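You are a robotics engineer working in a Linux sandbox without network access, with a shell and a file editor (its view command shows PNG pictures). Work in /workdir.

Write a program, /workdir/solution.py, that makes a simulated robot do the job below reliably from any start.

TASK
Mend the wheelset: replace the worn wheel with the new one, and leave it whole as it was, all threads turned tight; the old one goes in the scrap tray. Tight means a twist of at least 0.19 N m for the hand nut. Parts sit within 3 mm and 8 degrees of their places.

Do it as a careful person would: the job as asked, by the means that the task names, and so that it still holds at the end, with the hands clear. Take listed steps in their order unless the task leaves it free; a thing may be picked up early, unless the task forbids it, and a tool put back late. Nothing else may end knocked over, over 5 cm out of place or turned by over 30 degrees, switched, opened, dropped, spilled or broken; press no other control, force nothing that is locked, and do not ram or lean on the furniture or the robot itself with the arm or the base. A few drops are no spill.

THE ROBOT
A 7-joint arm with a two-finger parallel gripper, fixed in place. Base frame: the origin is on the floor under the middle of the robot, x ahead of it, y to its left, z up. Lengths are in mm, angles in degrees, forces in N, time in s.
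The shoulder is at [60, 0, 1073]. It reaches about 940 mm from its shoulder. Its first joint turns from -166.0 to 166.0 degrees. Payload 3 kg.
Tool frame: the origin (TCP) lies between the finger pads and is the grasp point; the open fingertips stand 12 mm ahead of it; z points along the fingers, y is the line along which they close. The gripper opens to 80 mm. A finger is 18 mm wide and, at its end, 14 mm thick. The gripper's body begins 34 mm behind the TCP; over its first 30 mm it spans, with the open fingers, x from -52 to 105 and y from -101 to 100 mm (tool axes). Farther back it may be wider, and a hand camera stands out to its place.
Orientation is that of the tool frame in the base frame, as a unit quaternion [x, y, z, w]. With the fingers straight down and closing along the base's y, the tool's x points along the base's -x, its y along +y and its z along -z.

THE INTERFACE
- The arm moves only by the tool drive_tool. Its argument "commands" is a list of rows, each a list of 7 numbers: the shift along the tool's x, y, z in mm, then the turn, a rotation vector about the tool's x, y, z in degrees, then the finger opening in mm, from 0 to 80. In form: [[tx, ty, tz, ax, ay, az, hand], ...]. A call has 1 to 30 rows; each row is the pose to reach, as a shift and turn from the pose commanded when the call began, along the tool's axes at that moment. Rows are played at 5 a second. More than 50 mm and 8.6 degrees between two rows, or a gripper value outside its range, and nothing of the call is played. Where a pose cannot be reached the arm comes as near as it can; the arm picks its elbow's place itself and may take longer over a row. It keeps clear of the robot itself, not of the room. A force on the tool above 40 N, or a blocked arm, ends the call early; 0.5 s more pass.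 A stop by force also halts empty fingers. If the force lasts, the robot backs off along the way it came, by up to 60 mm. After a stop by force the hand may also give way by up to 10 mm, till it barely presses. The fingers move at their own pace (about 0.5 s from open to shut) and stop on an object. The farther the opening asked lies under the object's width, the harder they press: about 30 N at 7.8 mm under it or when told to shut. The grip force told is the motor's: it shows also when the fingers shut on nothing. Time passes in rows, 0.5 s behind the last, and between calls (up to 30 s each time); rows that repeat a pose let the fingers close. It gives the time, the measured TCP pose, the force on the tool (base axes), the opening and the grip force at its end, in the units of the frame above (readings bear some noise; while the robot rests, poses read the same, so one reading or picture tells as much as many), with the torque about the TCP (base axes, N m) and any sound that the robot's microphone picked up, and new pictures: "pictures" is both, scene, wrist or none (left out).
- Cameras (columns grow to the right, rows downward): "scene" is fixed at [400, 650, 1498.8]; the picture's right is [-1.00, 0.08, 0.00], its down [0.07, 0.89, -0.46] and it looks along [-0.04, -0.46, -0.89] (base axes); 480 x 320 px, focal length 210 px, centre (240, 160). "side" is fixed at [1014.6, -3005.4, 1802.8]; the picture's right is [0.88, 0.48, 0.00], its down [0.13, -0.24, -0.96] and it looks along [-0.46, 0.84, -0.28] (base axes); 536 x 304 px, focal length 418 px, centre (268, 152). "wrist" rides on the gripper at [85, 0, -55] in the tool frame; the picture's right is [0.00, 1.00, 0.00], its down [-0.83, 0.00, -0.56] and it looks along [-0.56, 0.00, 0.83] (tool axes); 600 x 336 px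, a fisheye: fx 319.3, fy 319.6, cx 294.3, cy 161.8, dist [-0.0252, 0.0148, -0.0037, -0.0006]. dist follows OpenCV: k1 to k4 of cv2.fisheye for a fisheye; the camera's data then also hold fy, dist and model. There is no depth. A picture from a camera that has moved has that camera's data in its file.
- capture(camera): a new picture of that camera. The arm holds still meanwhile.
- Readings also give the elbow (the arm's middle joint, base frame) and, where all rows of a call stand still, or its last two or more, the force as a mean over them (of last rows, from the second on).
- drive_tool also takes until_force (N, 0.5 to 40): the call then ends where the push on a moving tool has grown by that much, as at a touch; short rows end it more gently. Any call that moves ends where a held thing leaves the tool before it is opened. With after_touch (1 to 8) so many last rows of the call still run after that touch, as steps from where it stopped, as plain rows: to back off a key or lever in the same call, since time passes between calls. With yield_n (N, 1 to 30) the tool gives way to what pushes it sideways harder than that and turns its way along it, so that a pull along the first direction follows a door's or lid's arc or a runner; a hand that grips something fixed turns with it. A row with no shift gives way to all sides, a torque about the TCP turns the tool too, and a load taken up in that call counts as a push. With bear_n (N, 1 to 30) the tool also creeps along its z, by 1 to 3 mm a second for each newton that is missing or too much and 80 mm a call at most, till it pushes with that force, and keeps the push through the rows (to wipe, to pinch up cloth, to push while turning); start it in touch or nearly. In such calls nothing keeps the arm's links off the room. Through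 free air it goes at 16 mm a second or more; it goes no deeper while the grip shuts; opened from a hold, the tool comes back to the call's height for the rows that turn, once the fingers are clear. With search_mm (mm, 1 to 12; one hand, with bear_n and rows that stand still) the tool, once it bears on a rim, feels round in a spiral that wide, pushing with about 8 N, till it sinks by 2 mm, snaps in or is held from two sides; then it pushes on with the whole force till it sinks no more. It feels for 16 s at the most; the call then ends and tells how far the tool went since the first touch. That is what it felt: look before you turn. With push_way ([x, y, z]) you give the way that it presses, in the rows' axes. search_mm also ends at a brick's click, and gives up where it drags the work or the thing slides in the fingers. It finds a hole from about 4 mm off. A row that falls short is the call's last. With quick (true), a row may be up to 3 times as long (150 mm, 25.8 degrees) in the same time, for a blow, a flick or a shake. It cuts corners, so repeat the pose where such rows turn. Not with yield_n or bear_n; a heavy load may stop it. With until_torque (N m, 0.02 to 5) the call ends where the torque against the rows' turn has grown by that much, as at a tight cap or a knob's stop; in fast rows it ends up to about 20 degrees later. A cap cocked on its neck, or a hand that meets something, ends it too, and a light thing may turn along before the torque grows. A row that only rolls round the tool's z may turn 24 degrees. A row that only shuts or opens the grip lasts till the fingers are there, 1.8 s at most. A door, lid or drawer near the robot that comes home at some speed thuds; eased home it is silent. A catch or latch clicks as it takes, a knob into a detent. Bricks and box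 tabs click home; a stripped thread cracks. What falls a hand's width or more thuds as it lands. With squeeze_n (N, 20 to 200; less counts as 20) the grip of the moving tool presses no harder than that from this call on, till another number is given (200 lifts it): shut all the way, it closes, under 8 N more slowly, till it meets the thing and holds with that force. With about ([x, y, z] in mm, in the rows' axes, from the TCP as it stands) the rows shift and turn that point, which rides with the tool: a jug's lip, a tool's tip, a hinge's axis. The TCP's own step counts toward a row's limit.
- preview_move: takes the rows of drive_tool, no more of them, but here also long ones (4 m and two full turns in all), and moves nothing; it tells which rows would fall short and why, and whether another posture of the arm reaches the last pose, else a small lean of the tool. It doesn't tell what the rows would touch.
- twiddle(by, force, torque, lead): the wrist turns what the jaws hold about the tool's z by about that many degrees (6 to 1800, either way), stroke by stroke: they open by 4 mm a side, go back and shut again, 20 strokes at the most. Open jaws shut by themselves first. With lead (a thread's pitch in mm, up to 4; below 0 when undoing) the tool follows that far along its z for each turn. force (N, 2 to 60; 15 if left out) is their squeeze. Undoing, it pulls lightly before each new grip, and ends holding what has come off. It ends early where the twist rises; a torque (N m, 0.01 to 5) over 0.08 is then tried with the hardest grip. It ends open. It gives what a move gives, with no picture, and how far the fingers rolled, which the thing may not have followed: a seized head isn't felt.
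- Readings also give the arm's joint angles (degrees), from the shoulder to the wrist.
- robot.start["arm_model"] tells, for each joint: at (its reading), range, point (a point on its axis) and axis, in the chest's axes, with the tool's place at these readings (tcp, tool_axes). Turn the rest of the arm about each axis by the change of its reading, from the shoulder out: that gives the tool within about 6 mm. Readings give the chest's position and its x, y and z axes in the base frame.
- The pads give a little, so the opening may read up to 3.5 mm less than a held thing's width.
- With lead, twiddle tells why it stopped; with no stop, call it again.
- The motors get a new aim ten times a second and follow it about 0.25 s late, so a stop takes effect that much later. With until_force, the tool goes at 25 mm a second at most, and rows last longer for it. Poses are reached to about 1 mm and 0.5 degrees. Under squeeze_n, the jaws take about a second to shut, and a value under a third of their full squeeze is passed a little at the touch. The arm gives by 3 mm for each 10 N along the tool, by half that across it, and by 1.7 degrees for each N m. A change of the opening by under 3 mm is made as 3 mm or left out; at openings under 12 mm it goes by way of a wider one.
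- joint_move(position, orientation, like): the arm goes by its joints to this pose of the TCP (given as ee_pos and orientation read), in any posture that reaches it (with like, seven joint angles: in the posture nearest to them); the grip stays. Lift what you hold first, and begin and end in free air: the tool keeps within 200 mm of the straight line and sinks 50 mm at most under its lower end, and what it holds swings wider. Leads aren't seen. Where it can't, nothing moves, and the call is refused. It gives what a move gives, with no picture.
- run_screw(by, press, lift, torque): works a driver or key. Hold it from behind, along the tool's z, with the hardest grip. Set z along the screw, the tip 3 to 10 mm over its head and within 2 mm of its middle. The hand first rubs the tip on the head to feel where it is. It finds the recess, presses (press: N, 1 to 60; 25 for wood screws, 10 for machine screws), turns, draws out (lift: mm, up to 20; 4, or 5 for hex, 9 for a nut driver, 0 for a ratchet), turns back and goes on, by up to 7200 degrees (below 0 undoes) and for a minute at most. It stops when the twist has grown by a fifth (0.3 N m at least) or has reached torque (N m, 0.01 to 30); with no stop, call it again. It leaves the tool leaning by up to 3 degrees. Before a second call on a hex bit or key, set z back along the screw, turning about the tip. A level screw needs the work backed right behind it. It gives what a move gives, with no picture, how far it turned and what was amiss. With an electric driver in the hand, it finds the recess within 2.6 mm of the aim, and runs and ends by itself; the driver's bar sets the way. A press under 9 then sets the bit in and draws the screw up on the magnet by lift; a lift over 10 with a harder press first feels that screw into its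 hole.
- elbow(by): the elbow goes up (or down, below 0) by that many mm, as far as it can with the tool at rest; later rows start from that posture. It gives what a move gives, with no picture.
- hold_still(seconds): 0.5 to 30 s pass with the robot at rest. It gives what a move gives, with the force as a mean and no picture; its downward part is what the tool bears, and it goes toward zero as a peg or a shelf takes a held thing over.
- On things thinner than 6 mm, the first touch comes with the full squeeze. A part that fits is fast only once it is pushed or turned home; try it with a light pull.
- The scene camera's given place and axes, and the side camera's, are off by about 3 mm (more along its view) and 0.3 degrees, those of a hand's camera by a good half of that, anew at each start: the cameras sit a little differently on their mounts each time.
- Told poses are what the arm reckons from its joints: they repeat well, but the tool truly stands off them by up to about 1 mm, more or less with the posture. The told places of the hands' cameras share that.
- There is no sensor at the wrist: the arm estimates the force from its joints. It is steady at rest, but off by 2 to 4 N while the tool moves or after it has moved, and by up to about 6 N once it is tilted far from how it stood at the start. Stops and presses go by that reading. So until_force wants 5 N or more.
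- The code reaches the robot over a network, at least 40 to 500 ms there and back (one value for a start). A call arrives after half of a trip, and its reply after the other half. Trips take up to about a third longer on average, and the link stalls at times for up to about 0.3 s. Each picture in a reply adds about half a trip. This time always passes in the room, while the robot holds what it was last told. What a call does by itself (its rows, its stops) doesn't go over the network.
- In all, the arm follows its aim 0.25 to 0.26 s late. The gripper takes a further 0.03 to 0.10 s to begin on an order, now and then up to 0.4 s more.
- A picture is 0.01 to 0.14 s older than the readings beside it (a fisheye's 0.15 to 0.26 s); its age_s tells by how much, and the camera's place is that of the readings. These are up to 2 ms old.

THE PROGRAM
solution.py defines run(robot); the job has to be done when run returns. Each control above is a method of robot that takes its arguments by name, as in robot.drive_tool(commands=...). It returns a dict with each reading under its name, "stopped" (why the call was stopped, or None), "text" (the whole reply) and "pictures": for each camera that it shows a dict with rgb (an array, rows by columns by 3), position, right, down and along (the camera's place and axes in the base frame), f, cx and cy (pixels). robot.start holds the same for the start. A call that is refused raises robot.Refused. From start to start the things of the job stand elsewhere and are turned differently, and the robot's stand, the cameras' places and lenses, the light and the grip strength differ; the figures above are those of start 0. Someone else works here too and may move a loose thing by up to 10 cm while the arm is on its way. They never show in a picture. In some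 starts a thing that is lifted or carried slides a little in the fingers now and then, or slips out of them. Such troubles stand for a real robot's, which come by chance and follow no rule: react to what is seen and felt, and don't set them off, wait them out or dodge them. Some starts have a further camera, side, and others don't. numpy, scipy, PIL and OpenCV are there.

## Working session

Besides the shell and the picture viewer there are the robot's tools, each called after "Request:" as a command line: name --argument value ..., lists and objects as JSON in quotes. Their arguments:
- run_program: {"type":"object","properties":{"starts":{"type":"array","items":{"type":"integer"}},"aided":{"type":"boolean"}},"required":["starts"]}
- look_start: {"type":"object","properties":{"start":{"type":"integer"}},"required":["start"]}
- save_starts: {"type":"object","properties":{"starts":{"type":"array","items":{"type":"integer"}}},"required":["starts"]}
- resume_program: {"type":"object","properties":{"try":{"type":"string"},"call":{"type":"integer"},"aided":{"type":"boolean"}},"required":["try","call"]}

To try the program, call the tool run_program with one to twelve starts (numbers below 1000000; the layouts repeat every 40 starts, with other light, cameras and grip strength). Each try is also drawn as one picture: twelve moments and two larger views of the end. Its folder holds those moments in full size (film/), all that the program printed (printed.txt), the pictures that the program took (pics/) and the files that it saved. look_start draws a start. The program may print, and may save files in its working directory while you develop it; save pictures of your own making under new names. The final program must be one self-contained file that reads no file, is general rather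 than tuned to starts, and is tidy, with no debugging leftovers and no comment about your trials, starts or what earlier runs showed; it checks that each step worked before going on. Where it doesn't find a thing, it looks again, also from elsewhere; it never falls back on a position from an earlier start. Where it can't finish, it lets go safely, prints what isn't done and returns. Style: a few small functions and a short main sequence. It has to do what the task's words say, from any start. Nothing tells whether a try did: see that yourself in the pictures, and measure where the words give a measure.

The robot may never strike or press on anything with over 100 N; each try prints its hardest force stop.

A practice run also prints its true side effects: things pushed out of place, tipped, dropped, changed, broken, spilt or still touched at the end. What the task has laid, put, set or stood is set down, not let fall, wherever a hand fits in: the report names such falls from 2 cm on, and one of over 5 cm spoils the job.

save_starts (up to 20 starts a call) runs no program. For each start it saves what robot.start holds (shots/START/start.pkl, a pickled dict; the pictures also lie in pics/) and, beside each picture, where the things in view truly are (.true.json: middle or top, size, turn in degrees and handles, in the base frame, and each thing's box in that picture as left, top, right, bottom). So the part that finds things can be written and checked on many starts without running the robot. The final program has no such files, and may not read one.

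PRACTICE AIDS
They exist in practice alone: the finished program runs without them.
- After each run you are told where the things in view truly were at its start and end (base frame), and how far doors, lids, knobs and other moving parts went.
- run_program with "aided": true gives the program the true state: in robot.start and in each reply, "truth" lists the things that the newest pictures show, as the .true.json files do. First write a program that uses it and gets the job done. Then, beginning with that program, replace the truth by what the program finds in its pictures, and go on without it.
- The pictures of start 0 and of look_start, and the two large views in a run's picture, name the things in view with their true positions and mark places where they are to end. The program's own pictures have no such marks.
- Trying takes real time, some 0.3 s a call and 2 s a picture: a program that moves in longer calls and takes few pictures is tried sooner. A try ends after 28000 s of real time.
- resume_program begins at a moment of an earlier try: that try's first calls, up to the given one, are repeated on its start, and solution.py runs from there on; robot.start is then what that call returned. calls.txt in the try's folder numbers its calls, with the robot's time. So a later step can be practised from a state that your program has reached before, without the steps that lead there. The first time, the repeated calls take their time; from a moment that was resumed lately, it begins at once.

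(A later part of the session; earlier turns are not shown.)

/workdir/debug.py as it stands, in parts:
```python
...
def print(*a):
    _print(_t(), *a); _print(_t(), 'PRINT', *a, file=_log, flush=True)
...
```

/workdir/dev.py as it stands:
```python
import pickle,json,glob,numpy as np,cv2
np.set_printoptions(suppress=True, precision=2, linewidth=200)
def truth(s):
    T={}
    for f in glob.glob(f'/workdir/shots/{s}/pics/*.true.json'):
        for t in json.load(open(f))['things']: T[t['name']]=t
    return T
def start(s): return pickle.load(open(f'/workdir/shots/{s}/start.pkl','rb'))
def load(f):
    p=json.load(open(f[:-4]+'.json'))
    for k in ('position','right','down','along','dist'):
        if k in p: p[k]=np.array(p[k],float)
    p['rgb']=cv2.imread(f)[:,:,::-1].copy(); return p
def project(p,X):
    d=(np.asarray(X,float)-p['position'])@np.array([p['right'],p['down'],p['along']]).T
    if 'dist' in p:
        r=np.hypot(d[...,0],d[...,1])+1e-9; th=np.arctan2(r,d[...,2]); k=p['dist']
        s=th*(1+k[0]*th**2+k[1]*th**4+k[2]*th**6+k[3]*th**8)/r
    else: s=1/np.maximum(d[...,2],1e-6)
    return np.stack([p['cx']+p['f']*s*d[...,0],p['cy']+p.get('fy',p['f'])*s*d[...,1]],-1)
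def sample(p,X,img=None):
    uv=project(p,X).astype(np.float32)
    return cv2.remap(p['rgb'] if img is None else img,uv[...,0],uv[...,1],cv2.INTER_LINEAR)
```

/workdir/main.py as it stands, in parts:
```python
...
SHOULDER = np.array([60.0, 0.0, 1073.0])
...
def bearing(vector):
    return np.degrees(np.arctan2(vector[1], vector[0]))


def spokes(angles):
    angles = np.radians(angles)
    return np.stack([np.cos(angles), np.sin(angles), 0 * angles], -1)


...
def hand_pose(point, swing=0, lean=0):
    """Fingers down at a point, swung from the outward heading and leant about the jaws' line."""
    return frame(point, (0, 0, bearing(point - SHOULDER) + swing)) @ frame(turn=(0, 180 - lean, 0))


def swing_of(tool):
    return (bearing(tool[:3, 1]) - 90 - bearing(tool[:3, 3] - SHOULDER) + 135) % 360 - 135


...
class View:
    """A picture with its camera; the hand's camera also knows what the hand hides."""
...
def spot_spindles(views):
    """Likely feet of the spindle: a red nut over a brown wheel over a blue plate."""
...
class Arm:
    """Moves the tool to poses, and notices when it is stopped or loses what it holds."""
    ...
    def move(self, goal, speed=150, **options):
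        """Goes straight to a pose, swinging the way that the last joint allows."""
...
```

```bash
cd /workdir && cat > t4.py <<'E'
import pickle,glob,json,numpy as np,sys
import main as M
for f in sorted(glob.glob('shots/*/start.pkl'), key=lambda f:int(f.split('/')[1])):
    n=int(f.split('/')[1])
    if n<60: continue
    s=pickle.load(open(f,'rb'))
    tr=None
    for g in glob.glob(f'shots/{n}/pics/*.true.json'):
        d=json.load(open(g)); d=d if isinstance(d,list) else d.get('things',d)
        for t in d:
            if t['name']=='hand nut': tr=np.array(t.get('centre') or t.get('middle'))
    views=[M.View(p) for k,p in s['pictures'].items() if k!='side']
    sp=M.spot_spindles(views)
    p=np.array(s['ee_pos'])-M.SHOULDER
    print(n, 'r',round(np.hypot(*p[:2])),'b',round(M.bearing(p)),'z',round(p[2]), np.int32(s['joint angles']), 'spindle b', None if tr is None else round(M.bearing(tr-M.SHOULDER)), [None if tr is None else round(np.linalg.norm((x-tr)[:2])) for x in sp])
E
python3 t4.py; grep -n "" runs/018_start47/log.txt | awk '{ if (match($0,/ j \[[^]]*\]/)) {s=substr($0,RSTART+4,RLENGTH-5); split(s,a," "); if (a[5]<-100) print substr($0,1,200)} }' | head -5
```

```text
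63 r 520 b 118 z 93 [118  -7  -1 113   0  74 117] spindle b 80 [3]
103 r 439 b 122 z 36 [ 58 -37  53 132  30  74  96] spindle b 80 [3]
143 r 504 b 112 z 58 [ 77 -11  32 120   6  69 106] spindle b 80 [3]
200 r 412 b 68 z 11 [ 66 -24   0 141   0  62  67] spindle b 41 [4]
201 r 480 b -17 z 99 [-15 -14  -1 119   0  74 -17] spindle b -34 [4]
202 r 512 b 57 z 48 [ 57  -8   0 120   0  67  57] spindle b 28 [1]
203 r 428 b 32 z 74 [ 30 -23   1 131   0  71  31] spindle b 18 [4]
204 r 456 b 58 z 45 [ 63 -17  -5 130  -1  67  59] spindle b 33 [4]
205 r 444 b 49 z 10 [ 49 -18   0 136   0  61  49] spindle b 80 [1]
206 r 411 b -12 z 46 [-10 -25  -1 137   0  68 -11] spindle b 29 [4]
207 r 508 b -110 z -4 [-105   -6   -3  126    0   60 -109] spindle b -82 [5]
208 r 462 b 107 z 0 [ 70 -17  34 134  11  61  97] spindle b 65 [4, 64]
209 r 535 b 89 z 97 [ 72  -5  16 109   1  75  87] spindle b 56 [2]
210 r 400 b 32 z 77 [ 30 -28   1 135   0  73  31] spindle b 33 [6]
211 r 503 b 26 z 90 [ 26 -10   0 116   0  73  26] spindle b 75 [1]
212 r 352 b 15 z 70 [ 13 -37   1 143   0  74  14] spindle b 55 [3]
213 r 390 b 81 z 4 [ 78 -28   2 146   1  62  80] spindle b 75 [4]
214 r 387 b 9 z 12 [  8 -29   0 145   0  63   8] spindle b 42 [2, 58]
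215 r 419 b 108 z -4 [ 88 -23  18 142   8  60 101] spindle b 75 [8]
216 r 424 b 23 z 65 [ 21 -24   1 133   0  70  22] spindle b 25 [4]
217 r 353 b 17 z 31 [ 16 -36   1 148   0  68  16] spindle b 64 [6]
218 r 354 b 21 z 46 [ 19 -36   1 146   1  70  19] spindle b 25 [1]
219 r 504 b 38 z 18 [ 36  -8   1 125   0  63  38] spindle b 76 [4]
220 r 433 b 75 z 88 [ 72 -22   1 129   0  73  74] spindle b 65 [2]
221 r 490 b -7 z 24 [ -4 -10  -2 127   0  63  -6] spindle b 28 [3]
222 r 521 b 51 z -5 [ 50  -4   0 124   0  60  51] spindle b 54 [2]
223 r 453 b 60 z 93 [ 58 -19   1 125   0  74  60] spindle b 80 [4]
224 r 522 b 53 z -6 [ 52  -4   0 124   0  60  52] spindle b 18 [22, 39]
225 r 458 b 79 z 10 [ 78 -15   1 134   0  61  79] spindle b 76 [3]
226 r 453 b 79 z 57 [ 78 -18   0 129   0  68  78] spindle b 58 [2]
227 r 500 b 107 z 59 [ 72 -12  32 121   7  69 101] spindle b 69 [1, 62]
228 r 438 b 84 z 65 [ 74 -21   8 131   3  70  81] spindle b 76 [3]
229 r 476 b 63 z -2 [ 62 -12   0 132   0  59  62] spindle b 63 [3]
230 r 449 b 47 z 90 [ 44 -20   1 126   0  73  46] spindle b 76 [4]
231 r 375 b 17 z 89 [ 14 -33   2 137   1  75  15] spindle b 62 [8]
232 r 482 b -5 z 39 [ -4 -12  -1 126   0  66  -5] spindle b 27 [3]
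233 r 526 b 59 z 16 [ 58  -4   0 120   0  63  59] spindle b 21 [3]
234 r 374 b 34 z 19 [ 37 -32  -3 146  -1  65  35] spindle b 74 [1]
235 r 451 b -58 z 53 [ -2 -29 -47 129 -22  72 -39] spindle b -22 [5]
236 r 483 b 79 z 55 [ 78 -13   0 124   0  68  79] spindle b 73 [0]
237 r 473 b 45 z 60 [ 43 -15   1 126   0  69  45] spindle b 45 [1]
238 r 414 b 21 z 91 [ 17 -26   2 131   1  74  19] spindle b 29 [1]
239 r 383 b 43 z 79 [ 40 -32   2 137   1  74  42] spindle b 28 [4]
382: 388.8 #202 rows 27 {} p [119.1, -560.4, 935.7] sw 174.8 tilt 42.0 F [1.5, 1.3, 2.1] Tz -0.3 w 80.0 g 0.1 j [ -95   13    5  125 -137    0  -44] ['stops so far: 1, the hardest at 40 N']
383: 390.8 #203 rows 6 {} p [118.9, -559.7, 816.3] sw 174.6 tilt 41.9 F [0.1, 1.0, 3.8] Tz -0.24 w 80.0 g 0.0 j [-103   28   16  123 -155   14  -28] ['stops so far: 1, the hardest at 40 N']
384: 392.6 #204 rows 5 {'until_force': 10} p [118.4, -559.7, 791.1] sw 175.3 tilt 42.0 F [1.7, 2.0, 4.2] Tz -0.16 w 80.0 g 0.1 j [-104   32   17  122 -158   16  -27] ['stops so far: 1, the hardest at 
385: 393.8 #205 rows 2 {'pictures': 'wrist'} p [118.3, -559.7, 791.3] sw 175.3 tilt 42.0 F [1.7, 2.0, 4.2] Tz -0.15 w 80.0 g 0.2 j [-104   32   17  122 -158   16  -27] ['stops so far: 1, the hardest a
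388: 395.2 #206 rows 2 {'pictures': 'wrist'} p [118.3, -559.7, 791.3] sw 175.3 tilt 41.9 F [1.6, 2.0, 4.2] Tz -0.16 w 80.0 g 0.1 j [-104   32   17  122 -158   16  -27] ['stops so far: 1, the hardest a
```

```bash
cd /workdir && grep -n "stops so far" runs/018_start47/log.txt | head -1 | cut -c1-420; sed -n 376,381p runs/018_start47/log.txt | cut -c1-330
cat > exp.py <<'E'

def run(robot):
    arm = Arm(robot)
    def show(tag): print(tag, arm.reading['clock'], arm.reading['ee_pos'], round(swing_of(arm.tool)), np.int32(arm.reading['joint angles']), arm.reading['elbow'], [l[:150] for l in arm.reading['text'].split('\n') if 'reach' in l or 'elbow ' in l])
    def up(by):
        try:
            arm.reading = robot.elbow(by=by); show('elbow')
        except robot.Refused as e: print('refused', e)
    views = [View(picture) for name, picture in robot.start["pictures"].items() if name != "side"]
    foot = spot_spindles(views)[0]
    goal = hand_pose(foot - 60 * spokes(bearing(foot - SHOULDER)) + (0, 0, 320))
    print(np.int32(arm.reading['joint angles']))
    if abs(arm.reading['joint angles'][2] - 53) > 2:
        up(200)
    arm.move(goal); show('moved')
    up(200)
    print(arm.reading['text'], list(arm.reading))
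    arm.move(goal); show('moved')
    up(200)
    up(100)
E
cat main.py exp.py > solution.py
```

```text
363: 369.5 #193 rows 9 {'until_force': 7} p [119.7, -566.9, 752.3] sw 41.7 tilt 0.1 F [1.3, 1.9, 1.2] Tz 0.0 w 43.5 g 33.4 j [-93  36   8 119 -12  24 -33] ['stops so far: 1, the hardest at 40 N', 'stopped in row 7: the force on the tool passed its limit at 40 N (the readings are from after the stop); the c']
 381.2 #200 rows 4 {} p [118.3, -566.2, 936.3] sw 0.1 tilt 0.3 F [1.2, 1.1, 1.5] Tz -0.09 w 80.0 g 0.0 j [-95  13  11 122  -4  44   2] ['stops so far: 1, the hardest at 40 N']
 382.4 #201 rows 2 {'pictures': 'wrist'} p [118.4, -565.8, 936.2] sw 0.1 tilt 0.3 F [1.2, 1.0, 1.2] Tz -0.1 w 80.0 g 0.0 j [-95  13  11 122  -4  43   2] ['stops so far: 1, the hardest at 40 N']
 382.4   VIEW 41
 382.4   MEASURE upturned nut  [0.82] [ 118.75 -565.94  740.07] tilt 0.2 x -0.0 
 382.4 >> plan_grip upturned nut
 382.4   PLAN [ 118.65 -559.89  756.51] swing 175 tilt 42.0
```

Request:
run_program --starts '[103,235,208]' --aided true

```text
start 103: the program ran to its end; ended at 8 s after 5 calls; force stops 0; side effects: none; picture: runs/023_start103/film.png
truly, at the start (base frame, mm): roughing wheel middle [190.0, 723.0, 784.0], turned 0.0 degrees; polishing wheel middle [190.0, 723.0, 812.0], turned 0.0 degrees; new wheel middle [47.0, 656.0, 754.0], turned -85.0 degrees; clamp flange middle [190.0, 723.0, 859.0], turned 0.0 degrees; hand nut middle [190.0, 723.0, 878.0], turned 0.0 degrees; worn wheel middle [190.0, 723.0, 840.0], turned 0.0 degrees; scrap tray top [347.0, 768.0, 744.0], turned -180.0 degrees; teal mailer right front ear middle [-245.0, 568.0, 741.0], turned to -0.0 degrees (shut 90.0, open 0.0); spray carton middle [-80.0, 598.0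, 751.0], turned 90.0 degrees
truly, at the end (base frame, mm): roughing wheel middle [190.0, 723.0, 784.0], turned 0.0 degrees; polishing wheel middle [190.0, 723.0, 812.0], turned 0.0 degrees; new wheel middle [47.0, 656.0, 754.0], turned -85.0 degrees; clamp flange middle [190.0, 723.0, 859.0], turned 0.0 degrees; hand nut middle [190.0, 723.0, 878.0], turned 0.0 degrees; worn wheel middle [190.0, 723.0, 840.0], turned 0.0 degrees; scrap tray top [347.0, 768.0, 744.0], turned -180.0 degrees; spray carton middle [-80.0, 598.0, 751.0], turned 90.0 degrees; cloth carton middle [-78.0, 718.0, 749.0], turned 90.0 degrees; teal mailer right inner wall middle [-166.0, 655.0, 741.0], turned to 0.0 degrees (shut 90.0, open 0.0); teal mailer right wall top middle [-200.0, 655.0, 741.0], turned to 0.0 degrees (shut 90.0, open 0.0); teal mailer right front ear middle [-245.0, 568.0, 741.0], turned to -0.0 degrees (shut 90.0, open 0.0); teal mailer right outer wall middle [-235.0, 655.0, 741.0], turned to -0.0 degrees (shut 90.0, open 0.0)
truly, parts that move: teal mailer right front ear turns from 90 (shut) to 0 (open) degrees: -0 at the start, -0 to -0 on the way, -0 at the end; teal mailer right inner wall turns from 90 (shut) to 0 (open) degrees: 0 at the start, 0 to 0 on the way, 0 at the end; teal mailer right wall top turns from 90 (shut) to 0 (open) degrees: 0 at the start, 0 to 0 on the way, 0 at the end; teal mailer right outer wall turns from 90 (shut) to 0 (open) degrees: -0 at the start, -0 to -0 on the way, -0 at the end
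[ 58 -37  53 132  30  74  96]
moved 4.2 [-7.1, 507.9, 1085.6] -60 [ -8 -82  65 117  71 107  12] [-235.1, 118.0, 1148.9] ["out of reach, approached as far as the arm can: row 8 (row 8: the arm would meet the robot's body; short by 14.0 mm and 2.0 degrees)"]
elbow 5.1 [-7.3, 507.8, 1085.6] -60 [ -8 -82  65 117  71 107  12] [-235.1, 116.9, 1148.1] ['out of reach, approached as far as the arm can: row 1']
clock: 5.1
ee_pos: [-7.3, 507.8, 1085.6]
orientation: [-0.321, 0.947, 0.0, 0.001]
ft_force: [-1.2, 0.6, -1.9]
wrist_torque: [0.19, -0.23, -0.03]
gripper_width: 80.0
grip_force: 0.0
joint angles: [-8.1, -82.5, 65.2, 117.5, 71.1, 107.9, 12.4]
elbow: [-235.1, 116.9, 1148.1]
out of reach, approached as far as the arm can: row 1
chest position: [0.0, 0.1, 1072.9]
chest axes: [[1.0, 0.0, 0.0], [0.0, 1.0, 0.0], [0.0, 0.0, 1.0]] ['stopped', 'text', 'clock', 'ee_pos', 'orientation', 'ft_force', 'wrist_torque', 'gripper_width', 'grip_force', 'joint angles', 'elbow', 'out of reach, approached as far as the arm can', 'chest position', 'chest axes', 'truth', 'pictures']
moved 5.8 [-7.3, 507.8, 1085.6] -60 [ -8 -82  65 117  71 107  12] [-235.1, 116.9, 1148.1] ["out of reach, approached as far as the arm can: row 1 (row 1: the arm would meet the robot's body; short by 27.0 mm and 5.0 degrees)"]
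elbow 6.7 [-7.3, 507.8, 1085.6] -60 [ -8 -82  65 117  71 107  12] [-235.1, 116.9, 1148.1] ['out of reach, approached as far as the arm can: row 1']
elbow 7.6 [-7.3, 507.8, 1085.6] -60 [ -8 -82  65 117  71 107  12] [-235.1, 116.9, 1148.1] ['out of reach, approached as far as the arm can: row 1']

start 235: the program ran to its end; ended at 9 s after 6 calls; force stops 0; side effects: none; picture: runs/023_start235/film.png
truly, at the start (base frame, mm): roughing wheel middle [695.0, -257.0, 784.0], turned -135.0 degrees; polishing wheel middle [695.0, -257.0, 812.0], turned -135.0 degrees; new wheel middle [879.0, -198.0, 754.0], turned -141.0 degrees; clamp flange middle [695.0, -257.0, 859.0], turned -135.0 degrees; hand nut middle [695.0, -257.0, 878.0], turned -135.0 degrees; worn wheel middle [695.0, -257.0, 840.0], turned -135.0 degrees; scrap tray top [616.0, -400.0, 744.0], turned 45.0 degrees; battery middle [429.0, -514.0, 768.0], turned -135.0 degrees; battery middle [454.0, -489.0, 768.0], turned -135.0 degrees; target lamp middle [404.0, -539.0, 756.0], turned -135.0 degrees; marker pin middle [382.0, -561.0, 757.0], turned -135.0 degrees; marker pin middle [361.0, -583.0, 757.0], turned -135.0 degrees; parts stand middle [399.0, -544.0, 748.0], turned -135.0 degrees; marker pin middle [339.0, -604.0, 757.0], turned -135.0 degrees; lens stop middle [511.0, -539.0, 762.0], turned -135.0 degrees
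truly, at the end (base frame, mm): roughing wheel middle [695.0, -257.0, 784.0], turned -135.0 degrees; polishing wheel middle [695.0, -257.0, 812.0], turned -135.0 degrees; new wheel middle [879.0, -198.0, 754.0], turned -141.0 degrees; clamp flange middle [695.0, -257.0, 859.0], turned -135.0 degrees; hand nut middle [695.0, -257.0, 878.0], turned -135.0 degrees; worn wheel middle [695.0, -257.0, 840.0], turned -135.0 degrees; scrap tray top [616.0, -400.0, 744.0], turned 45.0 degrees; scrap tray middle [616.0, -400.0, 750.0], turned -135.0 degrees; battery middle [454.0, -489.0, 768.0], turned -135.0 degrees; leaflet middle [937.0, -441.0, 873.0], turned -131.0 degrees; cloth carton middle [881.0, -64.0, 749.0], turned -45.0 degrees; spray carton middle [798.0, 23.0, 751.0], turned -45.0 degrees; lens stop middle [511.0, -539.0, 762.0], turned -135.0 degrees
[ -2 -29 -47 129 -22  72 -39]
elbow 1.8 [297.4, -383.4, 1125.6] 58 [-18 -23 -35 130 -14  69 -46] [-15.8, -24.9, 1389.9] ['out of reach, approached as far as the arm can: row 1']
moved 5.0 [634.0, -232.6, 1060.2] 0 [ -4  13 -18 103   4  64  -3] [207.0, -39.0, 1362.0] []
elbow 6.0 [633.8, -232.5, 1060.4] 0 [ -4  13 -18 103   4  63  -3] [206.2, -38.8, 1361.8] ['out of reach, approached as far as the arm can: row 1']
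clock: 6.0
ee_pos: [633.8, -232.5, 1060.4]
orientation: [0.19, 0.982, 0.001, 0.001]
ft_force: [0.4, 1.1, 0.8]
wrist_torque: [-0.08, -0.01, -0.12]
gripper_width: 79.9
grip_force: 0.2
joint angles: [-4.8, 13.4, -18.8, 103.5, 4.9, 63.8, -3.3]
elbow: [206.2, -38.8, 1361.8]
out of reach, approached as far as the arm can: row 1
chest position: [-0.1, 0.0, 1073.1]
chest axes: [[1.0, 0.0, 0.0], [0.0, 1.0, 0.0], [0.0, 0.0, 1.0]] ['stopped', 'text', 'clock', 'ee_pos', 'orientation', 'ft_force', 'wrist_torque', 'gripper_width', 'grip_force', 'joint angles', 'elbow', 'out of reach, approached as far as the arm can', 'chest position', 'chest axes', 'truth', 'pictures']
moved 6.8 [633.9, -232.3, 1059.2] 0 [ -4  13 -18 103   4  63  -3] [207.0, -39.1, 1362.0] []
elbow 7.8 [634.0, -232.3, 1059.3] 0 [ -4  13 -18 103   4  63  -3] [207.0, -39.1, 1362.0] ['out of reach, approached as far as the arm can: row 1']
elbow 8.7 [633.9, -232.3, 1059.2] 0 [ -4  13 -18 103   4  63  -3] [207.0, -39.1, 1362.0] ['out of reach, approached as far as the arm can: row 1']

start 208: the program ran to its end; ended at 10 s after 6 calls; force stops 0; side effects: none; picture: runs/023_start208/film.png
truly, at the start (base frame, mm): roughing wheel middle [363.0, 660.0, 784.0], turned -45.0 degrees; polishing wheel middle [363.0, 660.0, 812.0], turned -45.0 degrees; new wheel middle [240.0, 737.0, 754.0], turned -127.0 degrees; clamp flange middle [363.0, 660.0, 859.0], turned -45.0 degrees; hand nut middle [363.0, 660.0, 878.0], turned -45.0 degrees; worn wheel middle [363.0, 660.0, 840.0], turned -45.0 degrees; scrap tray top [506.0, 581.0, 744.0], turned 135.0 degrees
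truly, at the end (base frame, mm): roughing wheel middle [363.0, 660.0, 784.0], turned -45.0 degrees; polishing wheel middle [363.0, 660.0, 812.0], turned -45.0 degrees; new wheel middle [240.0, 737.0, 754.0], turned -127.0 degrees; clamp flange middle [363.0, 660.0, 859.0], turned -45.0 degrees; hand nut middle [363.0, 660.0, 878.0], turned -45.0 degrees; worn wheel middle [363.0, 660.0, 840.0], turned -45.0 degrees; scrap tray top [506.0, 581.0, 744.0], turned 135.0 degrees; scrap tray middle [506.0, 581.0, 750.0], turned -45.0 degrees; cloth carton middle [170.0, 846.0, 749.0], turned 45.0 degrees; spray carton middle [83.0, 762.0, 751.0], turned 45.0 degrees; battery middle [595.0, 419.0, 768.0], turned -45.0 degrees; leaflet middle [594.0, 877.0, 873.0], turned -36.0 degrees; lens stop middle [645.0, 475.0, 762.0], turned -45.0 degrees
[ 70 -17  34 134  11  61  97]
elbow 1.6 [-73.9, 442.6, 1073.3] -107 [ 70 -17  34 134  11  61  97] [5.0, -14.0, 1394.9] ['out of reach, approached as far as the arm can: row 1']
moved 5.4 [335.9, 602.6, 1059.6] 0 [51 21 16 92 -6 67  3] [160.1, 162.1, 1338.0] []
elbow 6.5 [335.5, 602.3, 1059.5] 0 [51 21 16 92 -6 67  3] [159.2, 162.2, 1339.1] ['out of reach, approached as far as the arm can: row 1']
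clock: 6.5
ee_pos: [335.5, 602.3, 1059.5]
orientation: [-0.54, 0.842, 0.001, 0.0]
ft_force: [-3.7, -0.4, 0.0]
wrist_torque: [-0.09, -0.34, -0.04]
gripper_width: 80.0
grip_force: 0.0
joint angles: [51.3, 21.3, 16.6, 92.4, -6.3, 67.2, 3.8]
elbow: [159.2, 162.2, 1339.1]
out of reach, approached as far as the arm can: row 1
chest position: [0.0, 0.2, 1073.0]
chest axes: [[1.0, 0.0, 0.0], [0.0, 1.0, 0.0], [0.0, 0.0, 1.0]] ['stopped', 'text', 'clock', 'ee_pos', 'orientation', 'ft_force', 'wrist_torque', 'gripper_width', 'grip_force', 'joint angles', 'elbow', 'out of reach, approached as far as the arm can', 'chest position', 'chest axes', 'truth', 'pictures']
moved 7.5 [334.6, 602.4, 1060.4] 0 [51 21 16 92 -6 67  3] [159.0, 161.0, 1339.1] []
elbow 8.5 [334.6, 602.3, 1060.2] 0 [51 21 16 92 -6 67  3] [159.0, 161.0, 1339.1] ['out of reach, approached as far as the arm can: row 1']
elbow 9.6 [334.6, 602.3, 1060.3] 0 [51 21 16 92 -6 67  3] [159.0, 161.0, 1339.1] ['out of reach, approached as far as the arm can: row 1']
```

```bash
cd /workdir && cat > exp.py <<'E'

def run(robot):
    arm = Arm(robot)
    def show(tag): print(tag, arm.reading['clock'], arm.reading['ee_pos'], round(swing_of(arm.tool)), np.int32(arm.reading['joint angles']), arm.reading['gripper_width'], arm.reading['stopped'], [l[:150] for l in arm.reading['text'].split('\n') if 'reach' in l or 'elbow ' in l])
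    def home(direction):
        pose = hand_pose(SHOULDER + 480 * spokes(direction) + (0, 0, 80))
        try:
            arm.reading = robot.joint_move(position=pose[:3, 3].tolist(), orientation=Rotation.from_matrix(pose[:3, :3]).as_quat().tolist(), like=[float(direction), -15, 0, 120, 0, 75, 0]); show('home')
        except robot.Refused as e: print('refused', e)
    views = [View(picture) for name, picture in robot.start["pictures"].items() if name != "side"]
    foot = spot_spindles(views)[0]
    goal = hand_pose(foot - 60 * spokes(bearing(foot - SHOULDER)) + (0, 0, 320))
    print(np.int32(arm.reading['joint angles']))
    if abs(arm.reading['joint angles'][2] - 53) > 2:
        home(bearing(foot - SHOULDER))
    arm.move(goal); show('moved')
    home(bearing(foot - SHOULDER))
    arm.move(goal); show('moved')
    arm.move(hand_pose(foot + (0, 0, 265), 190)); show('moved')
    home(bearing(foot - SHOULDER))
    home(bearing(foot - SHOULDER))
    print([l for l in arm.reading['text'].split('\n')][9:])
E
cat main.py exp.py > solution.py
```

```text
(no output)
```

Request:
run_program --starts '[103,235]' --aided true

```text
start 103: the program ran to its end; ended at 6 s after 6 calls; force stops 0; side effects: none; picture: runs/024_start103/film.png
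truly, at the start (base frame, mm): roughing wheel middle [190.0, 723.0, 784.0], turned 0.0 degrees; polishing wheel middle [190.0, 723.0, 812.0], turned 0.0 degrees; new wheel middle [47.0, 656.0, 754.0], turned -85.0 degrees; clamp flange middle [190.0, 723.0, 859.0], turned 0.0 degrees; hand nut middle [190.0, 723.0, 878.0], turned 0.0 degrees; worn wheel middle [190.0, 723.0, 840.0], turned 0.0 degrees; scrap tray top [347.0, 768.0, 744.0], turned -180.0 degrees; teal mailer right front ear middle [-245.0, 568.0, 741.0], turned to -0.0 degrees (shut 90.0, open 0.0); spray carton middle [-80.0, 598.0, 751.0], turned 90.0 degrees
truly, at the end (base frame, mm): roughing wheel middle [190.0, 723.0, 784.0], turned 0.0 degrees; polishing wheel middle [190.0, 723.0, 812.0], turned 0.0 degrees; new wheel middle [47.0, 656.0, 754.0], turned -85.0 degrees; clamp flange middle [190.0, 723.0, 859.0], turned 0.0 degrees; hand nut middle [190.0, 723.0, 878.0], turned 0.0 degrees; worn wheel middle [190.0, 723.0, 840.0], turned 0.0 degrees; scrap tray top [347.0, 768.0, 744.0], turned -180.0 degrees; spray carton middle [-80.0, 598.0, 751.0], turned 90.0 degrees; cloth carton middle [-78.0, 718.0, 749.0], turned 90.0 degrees; teal mailer right inner wall middle [-166.0, 655.0, 741.0], turned to 0.0 degrees (shut 90.0, open 0.0); teal mailer right wall top middle [-200.0, 655.0, 741.0], turned to 0.0 degrees (shut 90.0, open 0.0); teal mailer right front ear middle [-245.0, 568.0, 741.0], turned to -0.0 degrees (shut 90.0, open 0.0); teal mailer right outer wall middle [-235.0, 655.0, 741.0], turned to -0.0 degrees (shut 90.0, open 0.0)
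truly, parts that move: teal mailer right front ear turns from 90 (shut) to 0 (open) degrees: -0 at the start, -0 to -0 on the way, -0 at the end; teal mailer right inner wall turns from 90 (shut) to 0 (open) degrees: 0 at the start, 0 to 0 on the way, 0 at the end; teal mailer right wall top turns from 90 (shut) to 0 (open) degrees: 0 at the start, 0 to 0 on the way, 0 at the end; teal mailer right outer wall turns from 90 (shut) to 0 (open) degrees: -0 at the start, -0 to -0 on the way, -0 at the end
[ 58 -37  53 132  30  74  96]
moved 4.1 [-6.7, 508.4, 1086.3] -60 [ -8 -82  65 117  70 107  12] 80.0 None ["out of reach, approached as far as the arm can: row 8 (row 8: the arm would meet the robot's body; short by 14.0 mm and 2.0 degrees)"]
refused it found no way there; nothing moved
moved 4.9 [-7.0, 508.1, 1086.4] -60 [ -8 -82  65 117  71 107  12] 80.0 None ["out of reach, approached as far as the arm can: row 1 (row 1: the arm would meet the robot's body; short by 27.0 mm and 5.0 degrees)"]
moved 5.7 [-7.0, 508.0, 1086.4] -60 [ -8 -82  65 117  71 107  12] 80.0 None ["out of reach, approached as far as the arm can: row 1 (row 1: the arm would meet the robot's body; short by 10.0 mm and 8.0 degrees)"]
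refused it found no way there; nothing moved
refused it found no way there; nothing moved
["out of reach, approached as far as the arm can: row 1 (row 1: the arm would meet the robot's body; short by 10.0 mm and 8.0 degrees)", "joints allow a turn about the tool's z of: [0.0, -20.0]", 'chest position: [0.0, 0.1, 1072.9]', 'chest axes: [[1.0, 0.0, 0.0], [0.0, 1.0, 0.0], [0.0, 0.0, 1.0]]']

start 235: the program ran to its end; ended at 20 s after 7 calls; force stops 0; side effects: none; picture: runs/024_start235/film.png
truly, at the start (base frame, mm): roughing wheel middle [695.0, -257.0, 784.0], turned -135.0 degrees; polishing wheel middle [695.0, -257.0, 812.0], turned -135.0 degrees; new wheel middle [879.0, -198.0, 754.0], turned -141.0 degrees; clamp flange middle [695.0, -257.0, 859.0], turned -135.0 degrees; hand nut middle [695.0, -257.0, 878.0], turned -135.0 degrees; worn wheel middle [695.0, -257.0, 840.0], turned -135.0 degrees; scrap tray top [616.0, -400.0, 744.0], turned 45.0 degrees; battery middle [429.0, -514.0, 768.0], turned -135.0 degrees; battery middle [454.0, -489.0, 768.0], turned -135.0 degrees; target lamp middle [404.0, -539.0, 756.0], turned -135.0 degrees; marker pin middle [382.0, -561.0, 757.0], turned -135.0 degrees; marker pin middle [361.0, -583.0, 757.0], turned -135.0 degrees; parts stand middle [399.0, -544.0, 748.0], turned -135.0 degrees; marker pin middle [339.0, -604.0, 757.0], turned -135.0 degrees; lens stop middle [511.0, -539.0, 762.0], turned -135.0 degrees
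truly, at the end (base frame, mm): roughing wheel middle [695.0, -257.0, 784.0], turned -135.0 degrees; polishing wheel middle [695.0, -257.0, 812.0], turned -135.0 degrees; new wheel middle [879.0, -198.0, 754.0], turned -141.0 degrees; clamp flange middle [695.0, -257.0, 859.0], turned -135.0 degrees; hand nut middle [695.0, -257.0, 878.0], turned -135.0 degrees; worn wheel middle [695.0, -257.0, 840.0], turned -135.0 degrees; scrap tray top [616.0, -400.0, 744.0], turned 45.0 degrees
truly, parts that move: teal mailer right inner wall turns from 90 (shut) to 0 (open) degrees: 0 at the start, 0 to 0 on the way, 0 at the end
[ -2 -29 -47 129 -22  72 -39]
home 2.7 [504.7, -179.6, 1153.3] 0 [-24 -14   2 122   0  72   0] 79.9 None []
moved 4.6 [635.7, -232.7, 1061.1] 0 [-23  13   2 102   0  64   0] 79.9 None []
home 6.2 [505.0, -179.7, 1153.2] 0 [-23 -14   1 122   0  71   0] 79.9 None []
moved 8.0 [634.0, -233.4, 1059.5] 0 [-23  13   1 103   0  64   0] 79.9 None []
moved 13.5 [690.2, -254.6, 1005.5] 190 [ -41   28   24   91  -12   62 -182] 79.9 None []
home 18.6 [505.2, -179.8, 1153.0] 0 [-27 -14   4 122   1  72   0] 79.9 None []
home 19.5 [505.2, -179.9, 1153.0] 0 [-27 -14   4 122   1  72   0] 79.9 None []
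['chest position: [-0.1, 0.0, 1073.1]', 'chest axes: [[1.0, 0.0, 0.0], [0.0, 1.0, 0.0], [0.0, 0.0, 1.0]]']
```

```bash
cd /workdir && awk '$1>=380 && $1<=440' runs/019_start111/log.txt | cut -c1-235 | sed -e "s/ j \[[^]]*\]//"
```

```text
 380.8 #228 rows 2 {'pictures': 'wrist'} p [491.0, 497.5, 792.1] sw 39.8 tilt 0.3 F [0.8, 0.2, -0.7] Tz 0.02 w 79.9 g 0.0 
 380.8   VIEW 45
 380.8   MEASURE hand nut  [0.95] [491.54 497.26 740.04] tilt 0.1 x -0.0 
 382.0 #229 rows 2 {'pictures': 'wrist'} p [491.0, 497.5, 792.0] sw 39.8 tilt 0.3 F [0.8, 0.2, -0.7] Tz 0.01 w 79.9 g 0.0 
 382.0   VIEW 46
 382.0   MEASURE hand nut  [0.93] [491.53 497.15 740.09] tilt 0.1 x -0.0 
 383.5 #230 rows 1 {} p [491.1, 496.7, 785.0] sw 40.1 tilt 0.3 F [0.9, -0.2, -1.0] Tz 0.04 w 60.8 g 0.0 
 385.2 #231 rows 5 {'until_force': 7} p [491.6, 497.3, 760.9] sw 40.1 tilt 0.3 F [0.5, 0.7, 0.8] Tz 0.11 w 60.8 g 0.0 
 386.2 #232 rows 2 {'pictures': 'wrist'} p [491.7, 497.2, 761.0] sw 40.2 tilt 0.3 F [0.5, 0.6, 0.8] Tz 0.12 w 60.8 g 0.1 
 386.2   VIEW 47
 386.2   MEASURE hand nut  [0.92] [491.54 496.97 739.97] tilt 0.1 x 0.0 
 387.4 #233 rows 2 {'until_force': 6} p [491.5, 497.3, 757.1] sw 39.7 tilt 0.3 F [0.1, 0.7, 0.6] Tz 0.09 w 60.8 g 0.0 
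 389.0 #234 rows 1 {'squeeze_n': 200} p [491.7, 497.3, 757.4] sw 39.7 tilt 0.3 F [-0.5, 0.6, -0.2] Tz -0.01 w 43.2 g 35.7 
 390.5 #235 rows 4 {} p [491.6, 497.2, 772.2] sw 39.7 tilt 0.3 F [-0.5, -0.5, -2.3] Tz -0.14 w 43.2 g 36.1 
 390.5 >> screw_on
 390.5 >> slide_on
 392.6 #236 rows 9 {} p [492.1, 496.9, 915.3] sw 39.7 tilt 0.3 F [0.9, -0.1, -1.6] Tz 0.06 w 0.0 g 27.4 ['heard: thud', 'stopped in row 8: the held thing left the tool; the commanded pose is now the meas
 392.6 PRINT trying again: the hand nut slipped out of the fingers
 392.6 >> let_go
 393.6 #237 rows 1 {'squeeze_n': 200} p [492.1, 497.0, 915.2] sw 39.7 tilt 0.2 F [1.2, 0.0, -1.1] Tz -0.07 w 15.1 g 0.1 
 394.7 #238 rows 2 {} p [492.4, 496.5, 935.9] sw 39.8 tilt 0.2 F [0.7, 0.3, -1.8] Tz 0.05 w 15.1 g 0.0 
 395.6 #239 rows 1 {} p [492.3, 496.7, 935.9] sw 39.7 tilt 0.2 F [0.7, 0.3, -1.8] Tz 0.06 w 15.1 g 0.1 
 395.6 >> take hand nut
 396.8 #240 rows 1 {'squeeze_n': 200} p [491.4, 497.0, 935.5] sw 39.7 tilt 0.2 F [1.1, 0.5, -1.6] Tz 0.07 w 79.9 g 0.0 
 396.8 >> locate hand nut
 398.5 #241 rows 5 {} p [445.9, 443.7, 1003.9] sw 0.0 tilt 0.5 F [0.9, 1.2, -1.4] Tz 0.07 w 79.9 g 0.0 
 399.6 #242 rows 2 {'pictures': 'wrist'} p [446.0, 444.1, 1005.0] sw 0.2 tilt 0.4 F [0.9, 1.2, -1.3] Tz -0.01 w 79.9 g 0.0 
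 399.6   VIEW 48
 399.6   MEASURE hand nut  [0.18, 0.22, 0.0, 0.0] None 
 399.6   MEASURE hand nut  [0.95] [493.59 496.84 739.96] tilt 0.0 x -0.0 
 401.5 #243 rows 4 {} p [493.1, 496.8, 935.1] sw 0.3 tilt 0.3 F [0.1, -0.8, -0.8] Tz -0.05 w 79.9 g 0.1 
 402.6 #244 rows 2 {'pictures': 'wrist'} p [493.0, 496.5, 935.2] sw 0.3 tilt 0.3 F [0.3, -0.8, -1.0] Tz -0.07 w 79.9 g 0.0 
 402.6   VIEW 49
 402.6   MEASURE hand nut  [0.99] [493.24 497.62 739.62] tilt 0.0 x -0.0 
 402.6 >> plan_grip hand nut
 402.6   PLAN [493.23 497.61 756.62] swing 60 tilt 0.0
 405.4 #245 rows 8 {} p [493.7, 497.5, 935.3] sw 59.8 tilt 0.4 F [-0.6, 0.8, -2.0] Tz -0.02 w 79.9 g 0.1 
 407.3 #246 rows 6 {} p [493.2, 498.8, 817.5] sw 59.9 tilt 0.1 F [0.0, -0.5, -0.9] Tz 0.0 w 79.9 g 0.1 
 409.2 #247 rows 6 {'until_force': 10} p [492.6, 497.3, 791.1] sw 60.0 tilt 0.1 F [1.1, -0.6, -1.1] Tz 0.02 w 79.9 g 0.1 
 410.2 #248 rows 2 {'pictures': 'wrist'} p [492.5, 497.3, 791.1] sw 60.0 tilt 0.1 F [1.1, -0.7, -1.1] Tz 0.0 w 79.9 g 0.1 
 410.2   VIEW 50
 410.2   MEASURE hand nut  [0.94] [493.94 497.81 739.82] tilt 0.1 x -0.0 
 411.5 #249 rows 2 {'pictures': 'wrist'} p [492.5, 497.3, 791.1] sw 60.0 tilt 0.1 F [1.1, -0.7, -1.1] Tz 0.01 w 79.9 g 0.1 
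 411.5   VIEW 51
 411.5   MEASURE hand nut  [0.97] [494.   497.76 739.93] tilt 0.1 x -0.0 
 413.0 #250 rows 1 {} p [494.2, 497.6, 785.1] sw 60.1 tilt 0.1 F [1.1, 0.2, -0.6] Tz 0.05 w 60.8 g 0.1 
 414.6 #251 rows 5 {'until_force': 7} p [494.7, 497.7, 760.2] sw 60.1 tilt 0.1 F [-0.2, -0.6, -0.3] Tz 0.08 w 60.8 g 0.1 
 415.7 #252 rows 2 {'pictures': 'wrist'} p [494.8, 497.6, 760.4] sw 60.1 tilt 0.1 F [-0.2, -0.5, -0.4] Tz 0.06 w 60.8 g 0.0 
 415.7   VIEW 52
 415.7   MEASURE hand nut  [0.88] [493.98 498.18 740.02] tilt 0.2 x 0.0 
 416.9 #253 rows 2 {'until_force': 6} p [494.0, 498.1, 756.8] sw 59.9 tilt 0.3 F [-0.2, -0.4, -0.4] Tz 0.09 w 60.8 g 0.0 
 418.5 #254 rows 1 {'squeeze_n': 200} p [493.9, 498.2, 756.7] sw 59.9 tilt 0.3 F [-0.2, -0.4, -0.5] Tz 0.09 w 43.6 g 35.8 
 419.9 #255 rows 4 {} p [493.2, 497.9, 772.1] sw 59.9 tilt 0.3 F [-0.3, 0.2, -2.6] Tz 0.02 w 43.6 g 35.9 
 419.9 >> screw_on
 419.9 >> slide_on
 421.2 #256 rows 9 {} p [493.5, 497.9, 837.8] sw 60.0 tilt 0.5 F [0.6, -0.1, -1.4] Tz -0.03 w 0.0 g 27.7 ['stopped in row 4: the held thing left the tool; the commanded pose is now the measured one']
 421.2 PRINT trying again: the hand nut slipped out of the fingers
 421.2 >> let_go
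 422.3 #257 rows 1 {'squeeze_n': 200} p [493.5, 498.0, 837.9] sw 60.0 tilt 0.4 F [1.0, 0.1, -1.7] Tz -0.07 w 15.1 g 0.1 
 423.9 #258 rows 5 {} p [493.1, 497.5, 934.7] sw 60.0 tilt 0.4 F [0.0, 0.0, -1.9] Tz -0.18 w 15.1 g 0.2 
 424.8 #259 rows 1 {} p [493.7, 498.6, 935.9] sw 60.0 tilt 0.4 F [-0.3, -0.1, -2.1] Tz -0.13 w 15.1 g 0.0 
 424.8 >> take hand nut
 426.1 #260 rows 1 {'squeeze_n': 200} p [493.6, 498.5, 935.8] sw 60.0 tilt 0.4 F [-0.4, -0.2, -1.9] Tz -0.12 w 79.9 g 0.1 
 426.1 >> locate hand nut
 428.3 #261 rows 8 {} p [447.8, 444.6, 1005.2] sw -0.1 tilt 0.2 F [-0.3, 0.9, -2.1] Tz -0.15 w 79.9 g 0.1 
 429.4 #262 rows 2 {'pictures': 'wrist'} p [448.0, 444.8, 1005.3] sw 0.1 tilt 0.3 F [-0.2, 0.9, -2.1] Tz -0.17 w 79.9 g 0.1 
 429.4   VIEW 53
 429.4   MEASURE hand nut  [0.08, 0.14, 0.0, 0.0] None 
 429.4   MEASURE hand nut  [0.18] None 
 429.4   MEASURE hand nut  [0.2, 0.16, 0.21, 0.22, 0.27, 0.17, 0.17] None 
 433.3 #263 rows 12 {} p [546.4, 453.2, 1005.7] sw 96.2 tilt 0.1 F [-0.5, -0.2, 0.3] Tz 0.13 w 79.9 g 0.1 
 434.4 #264 rows 2 {'pictures': 'wrist'} p [546.2, 453.2, 1005.6] sw 96.2 tilt 0.2 F [-0.1, 0.2, -0.1] Tz 0.04 w 79.9 g 0.1 
 434.4   VIEW 54
 434.4   MEASURE hand nut  [0.17, 0.16, 0.1, 0.13] None 
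 434.4   MEASURE hand nut  [] None 
 434.4   MEASURE hand nut  [] None 
 437.6 #265 rows 11 {} p [539.5, 551.6, 1005.4] sw 179.8 tilt 0.3 F [0.0, 0.4, -0.5] Tz -0.01 w 79.9 g 0.1 
 438.7 #266 rows 2 {'pictures': 'wrist'} p [539.6, 551.4, 1005.6] sw 179.6 tilt 0.2 F [0.1, 0.4, -0.6] Tz 0.01 w 79.9 g 0.1 
 438.7   VIEW 55
 438.7   MEASURE hand nut  [0.0, 0.0, 0.0, 0.0] None 
 438.7   MEASURE hand nut  [0.17] None 
 438.7   MEASURE hand nut  [0.24, 0.3, 0.34, 0.42, 0.34, 0.38, 0.35] None 
```

```bash
cd /workdir && cat rv.py ev.py | head -70; python3 rv.py 2 1 019_start111:53,54,55,56
```

```text
"""replay views of a practice run: views(folder) -> list of (View, meta)"""
import sys; sys.path.insert(0,'/workdir')
from dev import *
import main as M
PARTS={p.name:p for p in (M.NUT,M.FLANGE,M.WORN,M.NEW,M.LOWER,M.UPTURNED)}
def files(run): return sorted(glob.glob(f'/workdir/runs/{run}/pics/*_wrist.png'),key=lambda f:int(f.split('/')[-1].split('_')[0]))[1:]
def metas(run): return pickle.load(open(f'/workdir/runs/{run}/views.pkl','rb'))
def view(run,i):
    m=metas(run)[i]; p=load(files(run)[i])
    assert np.allclose(p['position'],m['position'],atol=.2)
    a=M.Arm.__new__(M.Arm); a.reading=m; a.camera=m['camera']; a.held=PARTS.get(m['held']); a.hold=m['hold']
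    return M.View(p,a),m
if __name__=='__main__':
    # rv.py cols scale run:i,j,k ...
    ims=[]
    for a in sys.argv[3:]:
        run,idx=a.split(':')
        for i in map(int,idx.split(',')):
            im=cv2.resize(cv2.imread(files(run)[i]),None,fx=float(sys.argv[2]),fy=float(sys.argv[2]),interpolation=cv2.INTER_CUBIC)
            cv2.putText(im,f'{run}:{i}',(3,12),0,0.4,(0,255,0),1); ims.append(im)
    c=int(sys.argv[1])
    while len(ims)%c: ims.append(0*ims[0])
    cv2.imwrite('/workdir/v/a.png',np.vstack([np.hstack(ims[i:i+c]) for i in range(0,len(ims),c)]))
"""offline evaluation of the measurements logged in aided runs"""
from rv import *
import re,sys
def cases(run):
    out=[];i=None
    for l in open(f'/workdir/runs/{run}/log.txt'):
        m=re.search(r'VIEW (\d+)',l)
        if m: i=int(m.group(1))
        m=re.search(r'MEASURE (\w+ \w+)',l)
        if m and i>6 and (i,m.group(1)) not in out: out.append((i,m.group(1)))
    return out
def true_pose(m,name):
    t=[t for t in m['truth'] or [] if t['name']==name]
    if not t: return None
    t=t[0]; return M.frame(np.array(t['centre'])-(0,0,t['size'][2]/2),(0,0,t['yaw']-90))
def evaluate(runs,names=None,verbose=False):
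    rng=np.random.default_rng(0); res={}
    for run in runs:
        for i,name in cases(run):
            if names and name not in names: continue
            v,m=view(run,i); part=PARTS[name]; T=true_pose(m,name)
            if T is None: continue
            foot=true_pose(metas(run)[0],'hand nut')[:2,3]
            held=m['held']==name; mounted=not held and np.linalg.norm(T[:2,3]-foot)<5
            if held: g=v.arm.tool@m['hold']; slack=(3,.3,3,.2,3)
            else: g=M.frame(T[:3,3]+rng.normal(0,1,3)*(1,1,.5)); slack=(1,1,4,.7,.7) if mounted else (5,5,1.5,.5,.5)
            if held:
                ax=m['hold'][:3,2]; g=v.arm.tool@M.frame(m['hold'][:3,3]*(1,0,1),(0,np.degrees(np.arctan2(ax[0],ax[2])),0))
            solids=part.solids+((10.5,0,M.STUD_TOP-part.seat),)*bool(mounted)
            p,sh=M.fit_edges(v,part,g,np.array(slack),solids)
            h=14 if 'wheel' in name else 6 if 'fl' in name else 12
            e=M.apply(p,(0,0,h))-M.apply(T,(0,0,h)); k=np.nan
            if part.keyed:
                q=M.with_keyway(v,part,p,solids) if M.with_keyway.__code__.co_argcount==4 else M.with_keyway(v,p,solids)
                k=99 if q is None else (M.bearing(q[:3,0])-M.bearing(T[:3,0])+180)%360-180
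            kind='held' if held else 'mounted' if mounted else 'lying'
            if M.tilt_of(v.arm.tool)>12: kind+='-leant'
            res.setdefault((name,kind),[]).append((sh,np.linalg.norm(e[:2]),abs(e[2]),abs(k),f'{run}:{i}'))
    for k,r in sorted(res.items()):
        a=np.array([x[:4] for x in r])
        print(f'{k[0]:16s}{k[1]:12s} n {len(r):3d} share min {a[:,0].min():.2f} med {np.median(a[:,0]):.2f} | xy mean {a[:,1].mean():.2f} max {a[:,1].max():.2f} | z max {a[:,2].max():.2f} | key mean {a[:,3].mean():.1f} max {a[:,3].max():.1f}', r[a[:,0].argmin()][4], r[a[:,1].argmax()][4], r[a[:,3].argmax()][4])
    return res
if __name__=='__main__':
    evaluate([r.split('/')[-1] for a in sys.argv[1:] for r in sorted(glob.glob(f'/workdir/runs/{a}*'))])
```

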